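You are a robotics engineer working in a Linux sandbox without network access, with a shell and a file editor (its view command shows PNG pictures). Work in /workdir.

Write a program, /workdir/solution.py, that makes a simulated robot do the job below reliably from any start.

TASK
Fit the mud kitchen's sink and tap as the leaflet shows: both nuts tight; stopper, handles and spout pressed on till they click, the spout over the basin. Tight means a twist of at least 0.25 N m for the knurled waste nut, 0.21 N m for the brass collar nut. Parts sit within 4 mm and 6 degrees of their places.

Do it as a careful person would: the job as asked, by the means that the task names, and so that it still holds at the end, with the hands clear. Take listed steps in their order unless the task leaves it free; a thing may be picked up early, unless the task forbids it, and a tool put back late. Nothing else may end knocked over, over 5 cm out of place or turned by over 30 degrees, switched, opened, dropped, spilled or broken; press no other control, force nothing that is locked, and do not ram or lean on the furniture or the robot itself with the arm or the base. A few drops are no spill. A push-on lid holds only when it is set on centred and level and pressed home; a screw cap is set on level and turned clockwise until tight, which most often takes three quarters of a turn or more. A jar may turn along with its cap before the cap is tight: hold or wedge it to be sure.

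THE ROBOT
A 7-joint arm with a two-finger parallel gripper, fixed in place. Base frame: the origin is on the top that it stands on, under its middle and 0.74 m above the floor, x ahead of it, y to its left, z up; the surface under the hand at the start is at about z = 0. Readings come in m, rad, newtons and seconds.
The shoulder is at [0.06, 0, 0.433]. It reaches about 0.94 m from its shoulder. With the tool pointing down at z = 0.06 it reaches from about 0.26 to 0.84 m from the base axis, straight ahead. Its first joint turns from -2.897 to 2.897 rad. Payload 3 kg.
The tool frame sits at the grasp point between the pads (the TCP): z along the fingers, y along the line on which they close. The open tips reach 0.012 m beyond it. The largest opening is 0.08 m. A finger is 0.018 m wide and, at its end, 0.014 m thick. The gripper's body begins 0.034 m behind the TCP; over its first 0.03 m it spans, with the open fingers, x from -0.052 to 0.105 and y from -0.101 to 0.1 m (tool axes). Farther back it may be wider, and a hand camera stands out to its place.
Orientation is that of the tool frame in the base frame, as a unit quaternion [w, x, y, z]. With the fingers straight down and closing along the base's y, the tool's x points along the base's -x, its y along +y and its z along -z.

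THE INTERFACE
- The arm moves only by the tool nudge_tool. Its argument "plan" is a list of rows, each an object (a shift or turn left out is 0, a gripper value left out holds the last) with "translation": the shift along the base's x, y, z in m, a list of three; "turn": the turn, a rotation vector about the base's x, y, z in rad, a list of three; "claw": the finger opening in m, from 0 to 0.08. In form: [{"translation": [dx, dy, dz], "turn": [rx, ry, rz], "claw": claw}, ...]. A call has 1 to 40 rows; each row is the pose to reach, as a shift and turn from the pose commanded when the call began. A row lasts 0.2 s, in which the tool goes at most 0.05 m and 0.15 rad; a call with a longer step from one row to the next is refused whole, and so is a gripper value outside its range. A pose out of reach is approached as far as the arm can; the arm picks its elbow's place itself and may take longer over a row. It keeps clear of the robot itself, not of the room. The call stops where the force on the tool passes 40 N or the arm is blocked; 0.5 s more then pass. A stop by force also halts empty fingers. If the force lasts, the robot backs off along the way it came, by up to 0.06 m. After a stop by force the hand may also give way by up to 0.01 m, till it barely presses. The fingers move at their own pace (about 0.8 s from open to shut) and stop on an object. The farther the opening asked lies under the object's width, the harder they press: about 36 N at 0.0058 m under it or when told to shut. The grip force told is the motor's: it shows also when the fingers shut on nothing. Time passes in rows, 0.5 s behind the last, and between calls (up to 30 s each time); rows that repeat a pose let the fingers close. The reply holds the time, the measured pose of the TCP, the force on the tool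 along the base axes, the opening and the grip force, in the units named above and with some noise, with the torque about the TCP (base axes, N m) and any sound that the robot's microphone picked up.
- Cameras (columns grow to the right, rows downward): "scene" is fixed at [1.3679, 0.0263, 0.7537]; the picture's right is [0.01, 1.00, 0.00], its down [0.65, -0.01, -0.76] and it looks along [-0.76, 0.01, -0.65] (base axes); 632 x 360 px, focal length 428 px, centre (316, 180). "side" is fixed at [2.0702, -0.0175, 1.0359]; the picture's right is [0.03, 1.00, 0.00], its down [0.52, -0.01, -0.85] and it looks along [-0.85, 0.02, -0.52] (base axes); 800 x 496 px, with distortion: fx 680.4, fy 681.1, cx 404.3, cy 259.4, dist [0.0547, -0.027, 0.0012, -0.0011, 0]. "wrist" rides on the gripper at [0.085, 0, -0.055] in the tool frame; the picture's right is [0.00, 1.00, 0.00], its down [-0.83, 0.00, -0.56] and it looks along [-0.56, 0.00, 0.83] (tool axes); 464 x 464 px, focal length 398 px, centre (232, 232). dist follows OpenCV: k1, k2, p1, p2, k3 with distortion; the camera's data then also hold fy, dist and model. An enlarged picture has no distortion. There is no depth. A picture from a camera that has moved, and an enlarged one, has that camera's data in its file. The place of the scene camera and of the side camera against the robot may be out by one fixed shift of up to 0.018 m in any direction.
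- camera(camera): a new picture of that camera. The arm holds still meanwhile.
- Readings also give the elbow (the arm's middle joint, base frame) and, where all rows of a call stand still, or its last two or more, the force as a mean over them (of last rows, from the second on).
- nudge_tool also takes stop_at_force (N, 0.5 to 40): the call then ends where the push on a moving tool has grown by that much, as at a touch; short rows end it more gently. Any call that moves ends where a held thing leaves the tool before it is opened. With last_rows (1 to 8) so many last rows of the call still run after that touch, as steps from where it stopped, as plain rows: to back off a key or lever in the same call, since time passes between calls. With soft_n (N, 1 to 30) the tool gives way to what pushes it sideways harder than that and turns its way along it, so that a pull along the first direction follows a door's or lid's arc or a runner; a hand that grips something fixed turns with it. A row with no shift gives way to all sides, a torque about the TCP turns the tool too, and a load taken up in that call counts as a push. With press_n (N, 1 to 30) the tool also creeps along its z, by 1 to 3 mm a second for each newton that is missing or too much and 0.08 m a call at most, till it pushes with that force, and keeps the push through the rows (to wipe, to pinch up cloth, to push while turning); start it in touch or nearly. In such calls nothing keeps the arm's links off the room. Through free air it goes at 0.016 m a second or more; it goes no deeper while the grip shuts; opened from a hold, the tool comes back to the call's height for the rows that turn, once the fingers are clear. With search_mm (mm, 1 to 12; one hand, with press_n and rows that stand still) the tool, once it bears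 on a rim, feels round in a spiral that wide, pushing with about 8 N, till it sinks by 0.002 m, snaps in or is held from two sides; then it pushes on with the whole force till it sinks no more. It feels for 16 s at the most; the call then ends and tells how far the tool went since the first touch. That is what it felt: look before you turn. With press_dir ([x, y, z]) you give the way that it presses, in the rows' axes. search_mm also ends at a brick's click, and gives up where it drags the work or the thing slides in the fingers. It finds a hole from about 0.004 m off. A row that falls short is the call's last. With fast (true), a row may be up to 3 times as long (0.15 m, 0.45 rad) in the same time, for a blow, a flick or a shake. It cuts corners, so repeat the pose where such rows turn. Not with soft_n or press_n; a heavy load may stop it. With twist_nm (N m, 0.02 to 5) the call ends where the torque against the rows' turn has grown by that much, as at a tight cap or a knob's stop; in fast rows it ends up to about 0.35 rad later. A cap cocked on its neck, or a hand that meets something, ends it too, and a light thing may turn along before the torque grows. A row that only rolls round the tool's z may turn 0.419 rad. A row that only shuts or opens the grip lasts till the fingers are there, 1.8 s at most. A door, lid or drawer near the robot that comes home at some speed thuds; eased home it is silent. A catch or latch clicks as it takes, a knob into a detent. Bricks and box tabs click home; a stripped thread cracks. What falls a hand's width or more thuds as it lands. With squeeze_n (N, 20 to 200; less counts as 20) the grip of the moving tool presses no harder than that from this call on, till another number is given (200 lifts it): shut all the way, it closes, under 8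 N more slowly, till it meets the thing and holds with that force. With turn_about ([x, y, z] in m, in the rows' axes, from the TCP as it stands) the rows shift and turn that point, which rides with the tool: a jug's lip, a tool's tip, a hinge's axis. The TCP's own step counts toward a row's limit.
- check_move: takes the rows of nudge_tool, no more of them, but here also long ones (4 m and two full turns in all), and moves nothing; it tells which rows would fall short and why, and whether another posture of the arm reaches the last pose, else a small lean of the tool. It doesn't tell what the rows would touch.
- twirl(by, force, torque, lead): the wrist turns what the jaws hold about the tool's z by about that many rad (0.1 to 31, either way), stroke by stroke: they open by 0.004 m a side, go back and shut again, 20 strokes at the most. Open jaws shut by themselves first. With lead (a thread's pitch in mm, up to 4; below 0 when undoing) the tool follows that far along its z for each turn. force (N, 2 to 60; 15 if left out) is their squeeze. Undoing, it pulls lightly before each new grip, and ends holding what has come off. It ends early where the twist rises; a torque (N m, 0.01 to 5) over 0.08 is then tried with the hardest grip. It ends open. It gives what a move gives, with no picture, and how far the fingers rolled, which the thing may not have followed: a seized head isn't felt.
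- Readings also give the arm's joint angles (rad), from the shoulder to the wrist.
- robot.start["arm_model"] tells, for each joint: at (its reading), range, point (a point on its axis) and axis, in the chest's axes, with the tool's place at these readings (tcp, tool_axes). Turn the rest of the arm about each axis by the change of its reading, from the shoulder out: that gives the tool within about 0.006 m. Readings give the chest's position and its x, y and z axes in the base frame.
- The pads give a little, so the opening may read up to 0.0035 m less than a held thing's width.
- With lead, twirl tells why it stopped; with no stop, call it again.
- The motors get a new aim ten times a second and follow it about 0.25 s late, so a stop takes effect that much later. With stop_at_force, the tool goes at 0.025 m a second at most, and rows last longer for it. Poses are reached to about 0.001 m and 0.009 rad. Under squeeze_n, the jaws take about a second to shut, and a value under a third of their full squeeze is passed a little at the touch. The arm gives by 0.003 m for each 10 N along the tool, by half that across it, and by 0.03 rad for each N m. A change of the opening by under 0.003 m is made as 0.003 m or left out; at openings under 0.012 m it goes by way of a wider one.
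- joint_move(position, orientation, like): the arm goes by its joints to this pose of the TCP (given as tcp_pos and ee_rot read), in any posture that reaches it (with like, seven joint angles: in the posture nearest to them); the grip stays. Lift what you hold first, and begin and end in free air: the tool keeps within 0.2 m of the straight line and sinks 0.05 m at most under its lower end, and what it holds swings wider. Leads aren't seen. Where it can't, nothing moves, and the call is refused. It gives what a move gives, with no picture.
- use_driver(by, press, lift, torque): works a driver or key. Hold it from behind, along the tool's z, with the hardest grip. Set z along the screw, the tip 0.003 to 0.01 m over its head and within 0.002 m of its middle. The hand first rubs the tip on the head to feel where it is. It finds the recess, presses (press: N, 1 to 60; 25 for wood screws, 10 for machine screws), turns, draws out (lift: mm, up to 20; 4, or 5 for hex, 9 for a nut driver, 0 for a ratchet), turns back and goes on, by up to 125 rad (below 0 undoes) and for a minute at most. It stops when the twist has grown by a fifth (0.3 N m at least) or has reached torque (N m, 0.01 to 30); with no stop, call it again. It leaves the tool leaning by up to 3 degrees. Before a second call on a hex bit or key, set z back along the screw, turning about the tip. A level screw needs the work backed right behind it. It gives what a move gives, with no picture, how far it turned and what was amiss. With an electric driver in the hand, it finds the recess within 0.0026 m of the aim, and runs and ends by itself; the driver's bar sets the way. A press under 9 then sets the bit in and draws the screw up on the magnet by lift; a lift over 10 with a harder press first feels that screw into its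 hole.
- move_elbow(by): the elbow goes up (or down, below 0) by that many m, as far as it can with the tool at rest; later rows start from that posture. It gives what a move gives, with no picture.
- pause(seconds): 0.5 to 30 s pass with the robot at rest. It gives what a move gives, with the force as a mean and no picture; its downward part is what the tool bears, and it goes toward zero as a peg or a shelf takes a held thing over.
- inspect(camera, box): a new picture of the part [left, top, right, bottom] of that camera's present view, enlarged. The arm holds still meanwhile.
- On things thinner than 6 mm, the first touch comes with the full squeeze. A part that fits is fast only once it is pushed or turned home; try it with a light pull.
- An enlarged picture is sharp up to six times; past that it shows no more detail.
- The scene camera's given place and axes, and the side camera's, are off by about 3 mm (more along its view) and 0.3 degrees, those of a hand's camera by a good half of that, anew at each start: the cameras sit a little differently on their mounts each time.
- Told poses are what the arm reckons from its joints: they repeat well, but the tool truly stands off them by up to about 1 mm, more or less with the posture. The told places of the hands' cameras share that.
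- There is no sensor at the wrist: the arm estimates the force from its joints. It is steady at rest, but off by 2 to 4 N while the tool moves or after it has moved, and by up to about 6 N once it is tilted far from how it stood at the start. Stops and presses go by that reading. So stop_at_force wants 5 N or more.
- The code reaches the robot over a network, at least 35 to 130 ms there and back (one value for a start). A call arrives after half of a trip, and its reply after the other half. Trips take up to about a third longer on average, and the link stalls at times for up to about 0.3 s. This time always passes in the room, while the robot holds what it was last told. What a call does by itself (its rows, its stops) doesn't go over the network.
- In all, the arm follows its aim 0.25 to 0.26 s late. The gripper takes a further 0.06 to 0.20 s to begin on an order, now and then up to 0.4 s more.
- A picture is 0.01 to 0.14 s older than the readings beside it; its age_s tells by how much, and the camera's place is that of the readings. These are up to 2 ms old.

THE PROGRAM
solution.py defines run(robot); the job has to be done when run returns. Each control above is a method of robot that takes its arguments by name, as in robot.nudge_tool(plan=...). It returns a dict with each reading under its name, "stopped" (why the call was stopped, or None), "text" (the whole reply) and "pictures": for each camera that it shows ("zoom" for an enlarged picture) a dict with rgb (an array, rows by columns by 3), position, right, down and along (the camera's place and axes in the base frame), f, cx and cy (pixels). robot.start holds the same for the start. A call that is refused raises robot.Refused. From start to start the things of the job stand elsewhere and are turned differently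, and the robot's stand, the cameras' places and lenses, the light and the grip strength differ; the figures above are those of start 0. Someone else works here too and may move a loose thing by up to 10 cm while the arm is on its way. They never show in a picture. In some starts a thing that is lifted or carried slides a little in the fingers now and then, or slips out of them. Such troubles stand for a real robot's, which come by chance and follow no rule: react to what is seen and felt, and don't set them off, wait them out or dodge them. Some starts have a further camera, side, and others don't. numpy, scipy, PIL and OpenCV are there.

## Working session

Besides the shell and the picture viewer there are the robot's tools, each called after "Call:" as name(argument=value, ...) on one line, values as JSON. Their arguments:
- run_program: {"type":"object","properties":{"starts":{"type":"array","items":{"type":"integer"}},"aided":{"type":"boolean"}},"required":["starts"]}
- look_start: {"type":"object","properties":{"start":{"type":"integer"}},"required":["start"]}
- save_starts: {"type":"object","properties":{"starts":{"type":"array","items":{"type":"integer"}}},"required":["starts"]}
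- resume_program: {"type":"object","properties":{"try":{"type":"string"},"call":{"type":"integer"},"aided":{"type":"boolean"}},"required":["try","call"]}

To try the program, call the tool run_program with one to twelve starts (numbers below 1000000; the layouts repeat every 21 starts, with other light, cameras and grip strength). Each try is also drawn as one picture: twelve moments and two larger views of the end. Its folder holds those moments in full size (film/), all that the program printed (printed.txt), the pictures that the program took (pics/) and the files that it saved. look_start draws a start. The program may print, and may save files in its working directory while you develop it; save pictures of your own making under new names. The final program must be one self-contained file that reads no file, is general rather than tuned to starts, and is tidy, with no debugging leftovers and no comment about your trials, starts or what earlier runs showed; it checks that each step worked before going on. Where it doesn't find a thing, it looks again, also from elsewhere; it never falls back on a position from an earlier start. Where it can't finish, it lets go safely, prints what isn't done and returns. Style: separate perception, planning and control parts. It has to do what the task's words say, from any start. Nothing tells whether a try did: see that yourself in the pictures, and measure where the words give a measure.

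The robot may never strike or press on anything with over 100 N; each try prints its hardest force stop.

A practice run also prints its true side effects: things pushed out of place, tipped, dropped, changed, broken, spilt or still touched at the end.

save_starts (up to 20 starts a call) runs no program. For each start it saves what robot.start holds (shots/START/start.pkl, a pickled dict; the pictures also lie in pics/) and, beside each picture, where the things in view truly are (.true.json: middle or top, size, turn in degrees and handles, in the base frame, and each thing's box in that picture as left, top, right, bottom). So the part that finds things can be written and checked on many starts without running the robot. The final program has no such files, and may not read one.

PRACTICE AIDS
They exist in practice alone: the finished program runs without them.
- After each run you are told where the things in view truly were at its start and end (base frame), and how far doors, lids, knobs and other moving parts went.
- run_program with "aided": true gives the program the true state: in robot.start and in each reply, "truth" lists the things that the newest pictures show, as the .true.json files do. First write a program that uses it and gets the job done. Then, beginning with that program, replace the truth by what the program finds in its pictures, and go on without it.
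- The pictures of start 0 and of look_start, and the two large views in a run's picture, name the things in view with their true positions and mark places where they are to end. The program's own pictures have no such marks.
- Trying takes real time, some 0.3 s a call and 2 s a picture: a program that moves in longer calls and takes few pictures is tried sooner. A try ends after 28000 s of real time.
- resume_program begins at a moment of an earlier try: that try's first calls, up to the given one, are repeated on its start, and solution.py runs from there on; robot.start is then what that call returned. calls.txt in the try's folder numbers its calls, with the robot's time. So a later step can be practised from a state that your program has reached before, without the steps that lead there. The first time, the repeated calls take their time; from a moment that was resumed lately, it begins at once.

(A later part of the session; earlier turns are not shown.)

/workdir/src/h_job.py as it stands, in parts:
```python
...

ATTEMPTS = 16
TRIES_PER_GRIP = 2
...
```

Call:
run_program(starts=[15,36,56,100,101,102,103,104,105,106,107,108])

```text
start 15: the program ran to its end; ended at 361 s after 146 calls; force stops 0; side effects: none; picture: runs/084_start15/film.png
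truly, at the start (base frame, m): small steel basin middle [0.881, -0.267, 0.031], turned 146.0 degrees; red waste seal middle [0.627, -0.355, 0.018], turned 140.0 degrees; black tap gasket middle [0.297, 0.131, 0.023], turned 143.0 degrees; chrome tap bridge middle [0.359, 0.197, 0.01], turned 136.0 degrees; knurled waste nut middle [0.689, -0.424, 0.009], turned 153.0 degrees; black sink stopper middle [0.71, -0.333, 0.015], turned 129.0 degrees; brass collar nut middle [0.515, 0.252, 0.007], turned 133.0 degrees; red tap handle middle [0.441, 0.261, 0.013], turned 138.0 degrees; blue tap handle middle [0.298, 0.31, 0.013], turned 149.0 degrees; swan neck spout middle [0.22, 0.127, 0.069], turned 54.0 degrees; leaflet middle [0.33, -0.233, 0.133], turned 132.0 degrees; ribbed seal rest middle [0.627, -0.355, 0.008], turned 140.0 degrees; tap parts board middle [0.268, 0.126, 0.015], turned 143.0 degrees
truly, at the end (base frame, m): small steel basin middle [0.624, -0.012, 0.067], turned 175.0 degrees; red waste seal middle [0.625, -0.011, 0.041], turned -173.0 degrees; black tap gasket middle [0.297, 0.131, 0.023], turned 143.0 degrees; chrome tap bridge middle [0.359, 0.197, 0.01], turned 136.0 degrees; knurled waste nut middle [0.625, -0.011, 0.052], turned -143.0 degrees; black sink stopper middle [0.71, -0.333, 0.015], turned 129.0 degrees; brass collar nut middle [0.515, 0.252, 0.007], turned 133.0 degrees; red tap handle middle [0.441, 0.261, 0.013], turned 138.0 degrees; blue tap handle middle [0.298, 0.31, 0.013], turned 149.0 degrees; swan neck spout middle [0.22, 0.127, 0.069], turned 54.0 degrees; leaflet middle [0.33, -0.233, 0.133], turned 132.0 degrees; tap parts board middle [0.268, 0.126, 0.015], turned 143.0 degrees; ribbed seal rest middle [0.627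, -0.355, 0.008], turned 140.0 degrees

start 36: the program ran to its end; ended at 379 s after 142 calls; force stops 0; side effects: none; picture: runs/084_start36/film.png
truly, at the start (base frame, m): small steel basin middle [0.881, -0.267, 0.031], turned 146.0 degrees; red waste seal middle [0.627, -0.355, 0.018], turned 140.0 degrees; black tap gasket middle [0.297, 0.131, 0.023], turned 143.0 degrees; chrome tap bridge middle [0.359, 0.197, 0.01], turned 136.0 degrees; knurled waste nut middle [0.689, -0.424, 0.009], turned 153.0 degrees; black sink stopper middle [0.71, -0.333, 0.015], turned 129.0 degrees; brass collar nut middle [0.515, 0.252, 0.007], turned 133.0 degrees; red tap handle middle [0.441, 0.261, 0.013], turned 138.0 degrees; blue tap handle middle [0.298, 0.31, 0.013], turned 149.0 degrees; swan neck spout middle [0.22, 0.127, 0.069], turned 54.0 degrees; leaflet middle [0.33, -0.233, 0.133], turned 132.0 degrees; tap parts board middle [0.268, 0.126, 0.015], turned 143.0 degrees; ribbed seal rest middle [0.627, -0.355, 0.008], turned 140.0 degrees
truly, at the end (base frame, m): small steel basin middle [0.625, -0.011, 0.067], turned 175.0 degrees; red waste seal middle [0.625, -0.011, 0.041], turned 134.0 degrees; black tap gasket middle [0.297, 0.131, 0.023], turned 143.0 degrees; chrome tap bridge middle [0.359, 0.197, 0.01], turned 136.0 degrees; knurled waste nut middle [0.625, -0.011, 0.052], turned 177.0 degrees; black sink stopper middle [0.71, -0.333, 0.015], turned 129.0 degrees; brass collar nut middle [0.515, 0.252, 0.007], turned 133.0 degrees; red tap handle middle [0.441, 0.261, 0.013], turned 138.0 degrees; blue tap handle middle [0.298, 0.31, 0.013], turned 149.0 degrees; swan neck spout middle [0.22, 0.127, 0.069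], turned 54.0 degrees; leaflet middle [0.33, -0.233, 0.133], turned 132.0 degrees; tap parts board middle [0.268, 0.126, 0.015], turned 143.0 degrees; ribbed seal rest middle [0.627, -0.355, 0.008], turned 140.0 degrees

start 56: the program ran to its end; ended at 362 s after 137 calls; force stops 0; side effects: none; picture: runs/084_start56/film.png
truly, at the start (base frame, m): small steel basin middle [0.792, 0.426, 0.031], turned 180.0 degrees; red waste seal middle [0.697, 0.281, 0.018], turned 176.0 degrees; black tap gasket middle [0.099, 0.305, 0.023], turned 179.0 degrees; chrome tap bridge middle [0.149, 0.411, 0.01], turned 170.0 degrees; knurled waste nut middle [0.778, 0.197, 0.009], turned 151.0 degrees; black sink stopper middle [0.781, 0.283, 0.015], turned -146.0 degrees; brass collar nut middle [0.232, 0.503, 0.007], turned 172.0 degrees; red tap handle middle [0.158, 0.511, 0.013], turned 151.0 degrees; blue tap handle middle [0.059, 0.489, 0.013], turned -160.0 degrees; swan neck spout middle [0.039, 0.257, 0.069], turned 89.0 degrees; tap parts board middle [0.079, 0.285, 0.015], turned 179.0 degrees
truly, at the end (base frame, m): small steel basin middle [0.452, 0.433, 0.067], turned -89.0 degrees; red waste seal middle [0.45, 0.434, 0.041], turned -131.0 degrees; black tap gasket middle [0.099, 0.305, 0.023], turned 179.0 degrees; chrome tap bridge middle [0.149, 0.411, 0.01], turned 170.0 degrees; knurled waste nut middle [0.45, 0.434, 0.052], turned 158.0 degrees; black sink stopper middle [0.781, 0.283, 0.015], turned -146.0 degrees; brass collar nut middle [0.232, 0.503, 0.007], turned 172.0 degrees; red tap handle middle [0.158, 0.511, 0.013], turned 151.0 degrees; blue tap handle middle [0.059, 0.489, 0.013], turned -160.0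 degrees; swan neck spout middle [0.039, 0.257, 0.069], turned 89.0 degrees; ribbed seal rest middle [0.697, 0.282, 0.008], turned 176.0 degrees; leaflet middle [0.447, 0.048, 0.133], turned -170.0 degrees; tap parts board middle [0.079, 0.285, 0.015], turned 179.0 degrees

start 100: the program ran to its end; ended at 366 s after 147 calls; force stops 0; side effects: none; picture: runs/084_start100/film.png
truly, at the start (base frame, m): small steel basin middle [0.436, -0.708, 0.031], turned 102.0 degrees; red waste seal middle [0.276, -0.613, 0.018], turned 86.0 degrees; black tap gasket middle [0.321, -0.051, 0.023], turned 95.0 degrees; chrome tap bridge middle [0.436, 0.002, 0.01], turned 90.0 degrees; knurled waste nut middle [0.201, -0.628, 0.009], turned 79.0 degrees; black sink stopper middle [0.202, -0.727, 0.015], turned 84.0 degrees; brass collar nut middle [0.521, -0.098, 0.007], turned 125.0 degrees; red tap handle middle [0.535, -0.028, 0.013], turned 68.0 degrees; blue tap handle middle [0.505, 0.102, 0.013], turned 120.0 degrees; swan neck spout middle [0.267, 0.003, 0.069], turned 5.0 degrees
truly, at the end (base frame, m): small steel basin middle [0.435, -0.351, 0.067], turned -137.0 degrees; red waste seal middle [0.434, -0.35, 0.041], turned 88.0 degrees; black tap gasket middle [0.321, -0.051, 0.023], turned 95.0 degrees; chrome tap bridge middle [0.436, 0.002, 0.01], turned 90.0 degrees; knurled waste nut middle [0.434, -0.35, 0.052], turned -89.0 degrees; black sink stopper middle [0.202, -0.727, 0.015], turned 84.0 degrees; brass collar nut middle [0.521, -0.098, 0.007], turned 125.0 degrees; red tap handle middle [0.535, -0.028, 0.013], turned 68.0 degrees; blue tap handle middle [0.505, 0.102, 0.013], turned 120.0 degrees; swan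 neck spout middle [0.267, 0.003, 0.069], turned 5.0 degrees; tap parts board middle [0.298, -0.033, 0.015], turned 95.0 degrees; ribbed seal rest middle [0.276, -0.613, 0.008], turned 86.0 degrees; leaflet middle [0.025, -0.44, 0.133], turned 84.0 degrees

start 101: the program ran to its end; ended at 356 s after 139 calls; force stops 0; side effects: none; picture: runs/084_start101/film.png
truly, at the start (base frame, m): small steel basin middle [0.86, 0.315, 0.031], turned 179.0 degrees; red waste seal middle [0.71, 0.083, 0.018], turned -145.0 degrees; black tap gasket middle [0.303, 0.068, 0.023], turned 167.0 degrees; chrome tap bridge middle [0.211, 0.212, 0.01], turned 153.0 degrees; knurled waste nut middle [0.822, 0.026, 0.009], turned 163.0 degrees; black sink stopper middle [0.803, 0.089, 0.015], turned -173.0 degrees; brass collar nut middle [0.248, 0.408, 0.007], turned 155.0 degrees; red tap handle middle [0.229, 0.317, 0.013], turned 159.0 degrees; blue tap handle middle [0.047, 0.323, 0.013], turned -128.0 degrees; swan neck spout middle [0.234, 0.034, 0.069], turned 78.0 degrees
truly, at the end (base frame, m): small steel basin middle [0.501, 0.286, 0.067], turned 179.0 degrees; red waste seal middle [0.5, 0.284, 0.041], turned -146.0 degrees; black tap gasket middle [0.303, 0.068, 0.023], turned 167.0 degrees; chrome tap bridge middle [0.211, 0.212, 0.01], turned 153.0 degrees; knurled waste nut middle [0.5, 0.284, 0.052], turned 148.0 degrees; black sink stopper middle [0.803, 0.089, 0.015], turned -173.0 degrees; brass collar nut middle [0.248, 0.408, 0.007], turned 155.0 degrees; red tap handle middle [0.229, 0.317, 0.013], turned 159.0 degrees; blue tap handle middle [0.047, 0.323, 0.013], turned -128.0 degrees; swan neck spout middle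 [0.234, 0.034, 0.069], turned 78.0 degrees; tap parts board middle [0.278, 0.052, 0.015], turned 167.0 degrees; ribbed seal rest middle [0.71, 0.082, 0.008], turned -145.0 degrees

start 102: the program ran to its end; ended at 359 s after 147 calls; force stops 0; side effects: none; picture: runs/084_start102/film.png
truly, at the start (base frame, m): small steel basin middle [0.446, -0.655, 0.031], turned 81.0 degrees; red waste seal middle [0.282, -0.637, 0.018], turned 94.0 degrees; black tap gasket middle [0.278, -0.048, 0.023], turned 61.0 degrees; chrome tap bridge middle [0.42, -0.051, 0.01], turned 97.0 degrees; knurled waste nut middle [0.222, -0.724, 0.009], turned 92.0 degrees; black sink stopper middle [0.235, -0.793, 0.015], turned 127.0 degrees; brass collar nut middle [0.536, -0.144, 0.007], turned 60.0 degrees; red tap handle middle [0.495, -0.05, 0.013], turned 75.0 degrees; blue tap handle middle [0.51, 0.1, 0.013], turned 88.0 degrees; swan neck spout middle [0.264, 0.027, 0.069], turned -29.0 degrees; leaflet middle [0.119, -0.392, 0.133], turned 89.0 degrees
truly, at the end (base frame, m): small steel basin middle [0.434, -0.35, 0.067], turned 123.0 degrees; red waste seal middle [0.434, -0.35, 0.041], turned 77.0 degrees; black tap gasket middle [0.278, -0.048, 0.023], turned 61.0 degrees; chrome tap bridge middle [0.42, -0.051, 0.01], turned 97.0 degrees; knurled waste nut middle [0.434, -0.35, 0.052], turned -173.0 degrees; black sink stopper middle [0.235, -0.793, 0.015], turned 127.0 degrees; brass collar nut middle [0.536, -0.144, 0.007], turned 60.0 degrees; red tap handle middle [0.495, -0.05, 0.013], turned 75.0 degrees; blue tap handle middle [0.51, 0.1, 0.013], turned 88.0 degrees; swan neck spout middle [0.264, 0.027, 0.069], turned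 -29.0 degrees; leaflet middle [0.119, -0.392, 0.133], turned 89.0 degrees; ribbed seal rest middle [0.282, -0.637, 0.008], turned 94.0 degrees; tap parts board middle [0.27, -0.021, 0.015], turned 61.0 degrees

start 103: the program ran to its end; ended at 344 s after 131 calls; force stops 0; side effects: none; picture: runs/084_start103/film.png
truly, at the start (base frame, m): small steel basin middle [0.447, -0.714, 0.031], turned 91.0 degrees; red waste seal middle [0.358, -0.562, 0.018], turned 81.0 degrees; black tap gasket middle [0.309, -0.066, 0.023], turned 100.0 degrees; chrome tap bridge middle [0.407, -0.012, 0.01], turned 79.0 degrees; knurled waste nut middle [0.268, -0.691, 0.009], turned 70.0 degrees; black sink stopper middle [0.204, -0.789, 0.015], turned 93.0 degrees; brass collar nut middle [0.451, -0.145, 0.007], turned 120.0 degrees; red tap handle middle [0.549, -0.129, 0.013], turned 73.0 degrees; blue tap handle middle [0.522, 0.022, 0.013], turned 100.0 degrees; swan neck spout middle [0.25, -0.016, 0.069], turned 10.0 degrees; leaflet middle [0.069, -0.45, 0.133], turned 78.0 degrees; ribbed seal rest middle [0.358, -0.562, 0.008], turned 81.0 degrees
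truly, at the end (base frame, m): small steel basin middle [0.434, -0.35, 0.067], turned -159.0 degrees; red waste seal middle [0.434, -0.35, 0.041], turned 104.0 degrees; black tap gasket middle [0.309, -0.066, 0.023], turned 100.0 degrees; chrome tap bridge middle [0.407, -0.012, 0.01], turned 79.0 degrees; knurled waste nut middle [0.434, -0.35, 0.052], turned -164.0 degrees; black sink stopper middle [0.204, -0.789, 0.015], turned 93.0 degrees; brass collar nut middle [0.451, -0.145, 0.007], turned 120.0 degrees; red tap handle middle [0.549, -0.129, 0.013], turned 73.0 degrees; blue tap handle middle [0.522, 0.022, 0.013], turned 100.0 degrees; swan neck spout middle [0.25, -0.016, 0.069], turned 10.0 degrees; ribbed seal rest middle [0.359, -0.562, 0.008], turned 81.0 degrees; tap parts board middle [0.285, -0.05, 0.015], turned 100.0 degrees; leaflet middle [0.069, -0.45, 0.133], turned 78.0 degrees

start 104: the program ran to its end; ended at 406 s after 147 calls; force stops 0; side effects: none; picture: runs/084_start104/film.png
truly, at the start (base frame, m): small steel basin middle [0.473, -0.749, 0.031], turned 93.0 degrees; red waste seal middle [0.324, -0.679, 0.018], turned 78.0 degrees; black tap gasket middle [0.333, -0.105, 0.023], turned 93.0 degrees; chrome tap bridge middle [0.419, -0.064, 0.01], turned 94.0 degrees; knurled waste nut middle [0.2, -0.692, 0.009], turned 85.0 degrees; black sink stopper middle [0.33, -0.792, 0.015], turned 104.0 degrees; brass collar nut middle [0.424, -0.198, 0.007], turned 114.0 degrees; red tap handle middle [0.519, -0.106, 0.013], turned 79.0 degrees; blue tap handle middle [0.512, 0.048, 0.013], turned 131.0 degrees; swan neck spout middle [0.281, -0.048, 0.069], turned 3.0 degrees; tap parts board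 middle [0.311, -0.086, 0.015], turned 93.0 degrees
truly, at the end (base frame, m): small steel basin middle [0.433, -0.4, 0.067], turned 94.0 degrees; red waste seal middle [0.434, -0.4, 0.041], turned 101.0 degrees; black tap gasket middle [0.333, -0.105, 0.023], turned 93.0 degrees; chrome tap bridge middle [0.419, -0.064, 0.01], turned 94.0 degrees; knurled waste nut middle [0.434, -0.4, 0.052], turned 85.0 degrees; black sink stopper middle [0.33, -0.792, 0.015], turned 104.0 degrees; brass collar nut middle [0.424, -0.198, 0.007], turned 114.0 degrees; red tap handle middle [0.519, -0.106, 0.013], turned 79.0 degrees; blue tap handle middle [0.512, 0.048, 0.013], turned 131.0 degrees; swan neck spout middle [0.281, -0.048, 0.069], turned 3.0 degrees; ribbed seal rest middle [0.324, -0.679, 0.008], turned 78.0 degrees; tap parts board middle [0.311, -0.086, 0.015], turned 93.0 degrees; leaflet middle [0.012, -0.386, 0.133], turned 92.0 degrees

start 105: the program ran to its end; ended at 394 s after 166 calls; force stops 0; side effects: none; picture: runs/084_start105/film.png
truly, at the start (base frame, m): small steel basin middle [0.782, -0.14, 0.031], turned 110.0 degrees; red waste seal middle [0.585, -0.215, 0.018], turned 102.0 degrees; black tap gasket middle [0.225, 0.234, 0.023], turned 144.0 degrees; chrome tap bridge middle [0.345, 0.259, 0.01], turned 130.0 degrees; knurled waste nut middle [0.656, -0.337, 0.009], turned 125.0 degrees; black sink stopper middle [0.641, -0.425, 0.015], turned 119.0 degrees; brass collar nut middle [0.462, 0.253, 0.007], turned 105.0 degrees; red tap handle middle [0.438, 0.324, 0.013], turned 130.0 degrees; blue tap handle middle [0.285, 0.379, 0.013], turned 152.0 degrees; swan neck spout middle [0.149, 0.23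, 0.069], turned 54.0 degrees; leaflet middle [0.343, -0.254, 0.133], turned 146.0 degrees; ribbed seal rest middle [0.585, -0.215, 0.008], turned 102.0 degrees
truly, at the end (base frame, m): small steel basin middle [0.554, 0.057, 0.067], turned 156.0 degrees; red waste seal middle [0.554, 0.06, 0.041], turned 105.0 degrees; black tap gasket middle [0.225, 0.234, 0.023], turned 144.0 degrees; chrome tap bridge middle [0.345, 0.259, 0.01], turned 130.0 degrees; knurled waste nut middle [0.554, 0.06, 0.052], turned 118.0 degrees; black sink stopper middle [0.641, -0.425, 0.015], turned 119.0 degrees; brass collar nut middle [0.462, 0.253, 0.007], turned 105.0 degrees; red tap handle middle [0.438, 0.324, 0.013], turned 130.0 degrees; blue tap handle middle [0.285, 0.379, 0.013], turned 152.0 degrees; swan neck spout middle [0.149, 0.23, 0.069], turned 54.0 degrees; ribbed seal rest middle [0.586, -0.215, 0.008], turned 102.0 degrees; leaflet middle [0.343, -0.254, 0.133], turned 146.0 degrees

start 106: the program ran to its end; ended at 354 s after 149 calls; force stops 1, the hardest at 40 N; side effects: none; picture: runs/084_start106/film.png
truly, at the start (base frame, m): small steel basin middle [0.472, -0.658, 0.031], turned 96.0 degrees; red waste seal middle [0.276, -0.578, 0.018], turned 87.0 degrees; black tap gasket middle [0.291, -0.041, 0.023], turned 70.0 degrees; chrome tap bridge middle [0.432, -0.095, 0.01], turned 93.0 degrees; knurled waste nut middle [0.303, -0.688, 0.009], turned 89.0 degrees; black sink stopper middle [0.179, -0.766, 0.015], turned 66.0 degrees; brass collar nut middle [0.564, -0.124, 0.007], turned 97.0 degrees; red tap handle middle [0.507, -0.076, 0.013], turned 86.0 degrees; blue tap handle middle [0.469, 0.054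, 0.013], turned 124.0 degrees; swan neck spout middle [0.266, 0.031, 0.069], turned -20.0 degrees; leaflet middle [0.081, -0.482, 0.133], turned 100.0 degrees; ribbed seal rest middle [0.276, -0.578, 0.008], turned 87.0 degrees
truly, at the end (base frame, m): small steel basin middle [0.434, -0.349, 0.067], turned 144.0 degrees; red waste seal middle [0.434, -0.35, 0.041], turned 77.0 degrees; black tap gasket middle [0.291, -0.041, 0.023], turned 70.0 degrees; chrome tap bridge middle [0.432, -0.095, 0.01], turned 93.0 degrees; knurled waste nut middle [0.434, -0.35, 0.052], turned 85.0 degrees; black sink stopper middle [0.179, -0.766, 0.015], turned 66.0 degrees; brass collar nut middle [0.564, -0.124, 0.007], turned 97.0 degrees; red tap handle middle [0.507, -0.076, 0.013], turned 86.0 degrees; blue tap handle middle [0.469, 0.054, 0.013], turned 124.0 degrees; swan neck spout middle [0.266, 0.031, 0.069], turned -20.0 degrees; ribbed seal rest middle [0.275, -0.577, 0.008], turned 88.0 degrees; tap parts board middle [0.278, -0.015, 0.015], turned 70.0 degrees; leaflet middle [0.081, -0.482, 0.133], turned 100.0 degrees

start 107: the program ran to its end; ended at 1187 s after 456 calls; force stops 0; side effects: none; picture: runs/084_start107/film.png
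truly, at the start (base frame, m): small steel basin middle [0.455, -0.698, 0.031], turned 82.0 degrees; red waste seal middle [0.259, -0.626, 0.018], turned 97.0 degrees; black tap gasket middle [0.31, -0.025, 0.023], turned 89.0 degrees; chrome tap bridge middle [0.389, -0.038, 0.01], turned 89.0 degrees; knurled waste nut middle [0.21, -0.712, 0.009], turned 93.0 degrees; black sink stopper middle [0.266, -0.779, 0.015], turned 58.0 degrees; brass collar nut middle [0.469, -0.094, 0.007], turned 79.0 degrees; red tap handle middle [0.453, -0.027, 0.013], turned 75.0 degrees; blue tap handle middle [0.527, 0.027, 0.013], turned 116.0 degrees; swan neck spout middle [0.263, 0.036, 0.069], turned -1.0 degrees; leaflet middle [0.077, -0.448, 0.133], turned 99.0 degrees
truly, at the end (base frame, m): small steel basin middle [0.434, -0.35, 0.067], turned 170.0 degrees; red waste seal middle [0.434, -0.35, 0.041], turned -146.0 degrees; black tap gasket middle [0.31, -0.025, 0.023], turned 89.0 degrees; chrome tap bridge middle [0.389, -0.038, 0.01], turned 89.0 degrees; knurled waste nut middle [0.434, -0.35, 0.052], turned 141.0 degrees; black sink stopper middle [0.266, -0.779, 0.015], turned 58.0 degrees; brass collar nut middle [0.469, -0.094, 0.007], turned 79.0 degrees; red tap handle middle [0.453, -0.027, 0.013], turned 75.0 degrees; blue tap handle middle [0.527, 0.027, 0.013], turned 116.0 degrees; swan neck spout middle [0.263, 0.036, 0.069], turned -1.0 degrees; ribbed seal rest middle [0.264, -0.618, 0.008], turned 93.0 degrees; leaflet middle [0.077, -0.448, 0.133], turned 99.0 degrees; tap parts board middle [0.29, -0.004, 0.015], turned 89.0 degrees

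start 108: the program ran to its end; ended at 438 s after 176 calls; force stops 0; side effects: none; picture: runs/084_start108/film.png
truly, at the start (base frame, m): small steel basin middle [0.859, -0.238, 0.031], turned 123.0 degrees; red waste seal middle [0.679, -0.317, 0.018], turned 125.0 degrees; black tap gasket middle [0.302, 0.146, 0.023], turned 140.0 degrees; chrome tap bridge middle [0.407, 0.187, 0.01], turned 141.0 degrees; knurled waste nut middle [0.608, -0.372, 0.009], turned 102.0 degrees; black sink stopper middle [0.795, -0.41, 0.015], turned 138.0 degrees; brass collar nut middle [0.53, 0.168, 0.007], turned 125.0 degrees; red tap handle middle [0.461, 0.255, 0.013], turned 99.0 degrees; blue tap handle middle [0.399, 0.343, 0.013], turned 159.0 degrees; swan neck spout middle [0.225, 0.146, 0.069], turned 50.0 degrees; leaflet middle [0.33, -0.246, 0.133], turned 150.0 degrees
truly, at the end (base frame, m): small steel basin middle [0.624, -0.011, 0.067], turned -178.0 degrees; red waste seal middle [0.625, -0.011, 0.041], turned 145.0 degrees; black tap gasket middle [0.302, 0.146, 0.023], turned 140.0 degrees; chrome tap bridge middle [0.407, 0.187, 0.01], turned 141.0 degrees; knurled waste nut middle [0.625, -0.011, 0.052], turned -45.0 degrees; black sink stopper middle [0.795, -0.41, 0.015], turned 138.0 degrees; brass collar nut middle [0.53, 0.168, 0.007], turned 125.0 degrees; red tap handle middle [0.461, 0.255, 0.013], turned 99.0 degrees; blue tap handle middle [0.399, 0.343, 0.013], turned 159.0 degrees; swan neck spout middle [0.225, 0.146, 0.069], turned 50.0 degrees; ribbed seal rest middle [0.691, -0.314, 0.008], turned 126.0 degrees; leaflet middle [0.33, -0.246, 0.133], turned 150.0 degrees; tap parts board middle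 [0.273, 0.143, 0.015], turned 140.0 degrees
```

```bash
cd /workdir; cp dev/final.py solution.py; python dev/nut.py $(ls runs | tail -1 | cut -c1-3)
```

```text
084_start100 ('0.008', '0.03') on52.2 before tamp [0.001 0.009 0.008] P78.s tamped [0. 0.005 0. ] P66.s T3.00:67.2 T10.0:64.7 T9.54:65.6 loose seal 0.06217982
084_start101 ('0.007', '0.016') on49.6 before tamp [0.001 0.006 0.006] P78.s tamped [0. 0.005 0. ] P65.6s T3.00:65.2 T10.0:64.4 T6.84:65.8 loose seal 0.03632558
084_start102 ('0.009', '0.045') on50.0 before tamp [0.001 0.006 0.011] P77.9s tamped [0. 0.005 0. ] P67.7s T3.00:68.4 T10.0:65.3 T6.77:64.8 loose seal 0.04660665
084_start103 ('0.008', '0.009') on47.7 P68.7s T3.00:72. T10.0:70. T10.0:68.3 T0.54:68.9 loose seal 0.071915716
084_start104 ('0.007', '0.02') on50.0 before tamp [0.001 0.008 0.002] P77.7s tamped [0. 0.005 0. ] P69.s T3.00:69.5 T10.0:66.5 T10.0:67.6 T0.01:67.3 loose seal 0.057946157
084_start105 ('0.01', '0.302') on51.2 before tamp [0. 0.009 0.105] P77.9s tamped [0. 0.005 0. ] P66. T3.00:66.2 T10.0:65.7 T9.79:67.7 loose seal 0.066599734
084_start106 ('0.007', '0.02') on50.2 before tamp [0. 0.007 0.004] P78.4s tamped [0. 0.005 0. ] P66.2s T3.00:66.3 T10.0:64.4 T7.50:65.5 loose seal 0.07611049
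084_start107 ('0.008', '0.016') on50.9 before tamp [0. 0.008 0.007] P77.9s tamped [0. 0.005 0. ] P68.3s T3.00:68.9 T10.0:65.4 T5.09:66.3 loose seal 0.08034851
084_start108 ('0.008', '0.027') on51.0 before tamp [0. 0.008 0.007] P78.1s tamped [0. 0.005 0. ] P68.5s T3.00:69.5 T10.0:67.9 T10.0:66.4 T0.01:68.1 loose seal 0.05144672
084_start15  ('0.007', '0.017') on50.5 before tamp [0. 0.008 0.028] P77.8s tamped [0. 0.005 0. ] P67.7s T3.00:67.6 T10.0:65.8 T6.21:65.4 loose seal 0.10037322
084_start36  ('0.007', '0.001') on50.2 before tamp [0.001 0.007 0.008] P77.9s tamped [0. 0.005 0. ] P65.9s T3.00:65.9 T10.0:65.8 T8.5:64.2 loose seal 0.05359887
084_start56  ('0.006', '0.261') on49.1 before tamp [0.001 0.006 0.042] P77.4s tamped [0. 0.004 0. ] T3.00:66.8 T10.0:66.8 T7.64:67.6 loose seal 0.054947462
```

```bash
cd /workdir; for s in 105 106 108; do echo "## $s"; grep -E "^#|heard|limit" runs/084_start$s/say.txt | cut -c1-170; done; echo "## 107"; grep -E "^#|heard|limit|set down|set on|stray|inspect" runs/084_start107/say.txt | cut -c1-150
```

```text
## 105
# the basin does not go onto its seat; trying again
# the basin is fitted
# the seal is fitted
# the waste nut is fitted
## 106
# the basin is fitted
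   77 nudge 4  t147 [ 274.3 -579.    29. ] F [-2.3, 0.6, 1.3] w 0.0418 q3 0.04 q5 -0.09 stopped in row 4: the force on the tool passed its limit at 40 N (the readings are
# the seal is fitted
# the waste nut is fitted
## 108
# the basin is fitted
# the seal is not in the fingers; trying again
# the seal is fitted
# the waste nut is fitted
## 107
* 59 set on basin 60.0747 [0.327 0.155 1.092]
* 65 inspect basin [ 0.001 -0.001  0.008] True 1
# the basin is fitted
# a move was stopped: stopped in row 6: the held thing left the tool; the commanded pose is now the measured one; trying again
# the seal is not in the fingers
* 98 stray seal 0.75 mid [ 235.9 -647.9   13.1] tilt 154 
* 110 set down seal 0.1788 0.4002 [ 0.361 -0.739  0.003  1.   ]
* 130 stray seal 0.75 mid [ 235.2 -646.8   11.6] tilt 154 
* 145 set down seal 0.2099 0.2985 [ 0.456 -0.699  0.003  1.   ]
* 163 stray seal 0.73 mid [ 234.8 -644.8   11.9] tilt 154 
# a move was stopped: stopped in row 2: the held thing left the tool; the commanded pose is now the measured one; trying again
# the seal is not in the fingers
* 197 stray seal 0.77 mid [ 236.9 -641.3    7.8] tilt 167 
* 212 set down waste nut 0.0048 0.002 [ 0.332 -0.706 -0.     1.   ]
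* 229 stray waste nut 0.85 mid [ 331.8 -705.7    9.2] tilt 0 
# the seal could not be gripped where it lay; trying again
# the seal could not be gripped where it lay; trying again
* 250 stray seal 0.75 mid [ 235.1 -642.    12.2] tilt 26 
* 263 set down seal 0.2154 0.3022 [ 0.456 -0.699  0.004  1.   ]
* 282 stray seal 0.72 mid [ 237.2 -639.    10.4] tilt 155 
* 298 set down seal 0.2566 0.3029 [ 0.456 -0.7    0.006  1.   ]
* 314 stray seal 0.95 mid [ 452.2 -694.4    2.8] tilt 1 
# the seal is no longer where it was; trying again
* 343 stray seal 0.95 mid [ 520.  -671.3    3.2] tilt 1 
* 355 set down seal 0.0908 0.3043 [ 0.455 -0.698  0.001  1.   ]
* 370 stray seal 0.95 mid [ 455.8 -699.2    2.8] tilt 178 
* 395 set on seal 51.5287 [0.442 0.232 1.529]
* 401 inspect seal [0.001 0.008 0.016] True 1
# the seal is fitted
* 423 set on waste nut 50.8689 [-0.072 -0.002 -0.131]
* 454 inspect waste nut [0.001 0.001 0.013] True 1
# the waste nut is fitted
```

```bash
cd /workdir; sed -i 's/^ATTEMPTS = 16$/ATTEMPTS = 24/' src/h_job.py; sh dev/final.sh; cp dev/final.py solution.py; head -12 solution.py; diff dev/final_070.py solution.py
```

```text
unused: []
long: [] lines 2210 False
"""Fits the mud kitchen's sink and tap in the order of the leaflet.

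Geometry    poses, solids and the shapes of the parts, the worktop and the robot
Perception  finds shapes in the wrist camera's pictures, by colour first and then by edges
Planning    chooses grips, viewpoints and paths that are in reach and clear of things
Control     moves the arm and the fingers and takes the pictures
The job     the steps of the leaflet, each one checked before the next begins

Poses are 4 x 4 matrices; units are metres, radians and newtons unless a name says otherwise.
"""
import itertools
from dataclasses import dataclass, field
1031a1032,1038
>     def shows_loose_seal(self, view):
>         """Whether the seal lies on the basin's floor beside its tube."""
>         frames = [shifted(self.seat("seal"), radius * heading(angle))
>                   for radius in (0.03, 0.04) for angle in np.arange(0, 2 * np.pi, 0.25)]
>         share = max(colour_share(SHAPES["seal"], frame, view, self.screens("seal")) for frame in frames)
>         return share > 0.35
> 
1521c1528
<         self.clicks = 0
---
>         self.clicked = False      # whether a push fit has snapped home and not popped apart since
1545c1552,1553
<         self.clicks += any(sound in str(self.reading.get("heard", "")) for sound in ("snap", "click"))
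---
>         heard = str(self.reading.get("heard", ""))
>         self.clicked = (self.clicked or "snap" in heard or "click" in heard) and "pop" not in heard
1681c1689
< ATTEMPTS = 16
---
> ATTEMPTS = 24
1690a1699,1700
> RIDING_ON_SEAL = 6 * MM   # a waste nut this far over its seat is not yet guided by its tube
> TAMPING_OPENING = 0.024
2001a2012,2029
>     def tamp(self, name):
>         """Pushes a nut down onto its tube, and the seal with it, with the fingertips on its top.
>         Between the pads it could tip and lever the seal off the tube."""
>         scene, hand, reach = self.scene, self.hand, SHAPES[name].top + FINGERTIP
>         self.release(name)
>         tools = [scene.seat(name, PARTS[name].set_on) @ hand_down((0, 0, reach + LIFT), yaw)
>                  for yaw in np.arange(16) * np.pi / 8]
>         above = self.planner.nearest(hand.aim, tools, hand_skin(TAMPING_OPENING), scene.solids())
>         self.travel(above, TAMPING_OPENING)
>         if not scene.is_still_there(name, hand.look(), ON_SEAT[0]):
>             scene.lose(name)
>             raise Trouble(f"the {name} is no longer where it was")
>         hand.sink(LIFT + 5 * MM, TOUCH, 0.003)
>         hand.press(PARTS[name].preload)
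>         hand.ease()
>         scene.parts[name] = scene.seat(name, ((inv(scene.worktop) @ hand.tool)[2, 3] - reach) / MM)
>         hand.glide(above, 0.008)
> 
2004a2033,2034
>         if name == "waste nut" and self.scene.offset(name)[1] > RIDING_ON_SEAL:
>             self.tamp(name)
2022a2053
>         """Presses a part until it clicks. One that does not stays in the fingers, to be set on anew."""
2026c2057
<             if not hand.clicks:
---
>             if not hand.clicked:
2028c2059
<         if not hand.clicks:           # it may be cocked
---
>         if not hand.clicked:          # it may be cocked
2030a2062,2064
>             hand.ease()
>         if not hand.clicked:
>             raise Trouble(f"the {name} has not clicked")
2032c2066
<         if not hand.clicks:
---
>         if not hand.clicked:
2034c2068
<             raise Trouble(f"the {name} has not clicked")
---
>             raise Trouble(f"the {name} has come off again")
2112c2146
<             self.hand.clicks = 0
---
>             self.hand.clicked = False
2121c2155,2158
<         return self.inspect(name) and scene.is_home(name)
---
>         home = self.inspect(name) and scene.is_home(name)
>         if home and name == "waste nut" and scene.shows_loose_seal(self.hand.look()):
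>             raise LookupError("the seal has come off its tube and lies out of the fingers' reach")
>         return home
```

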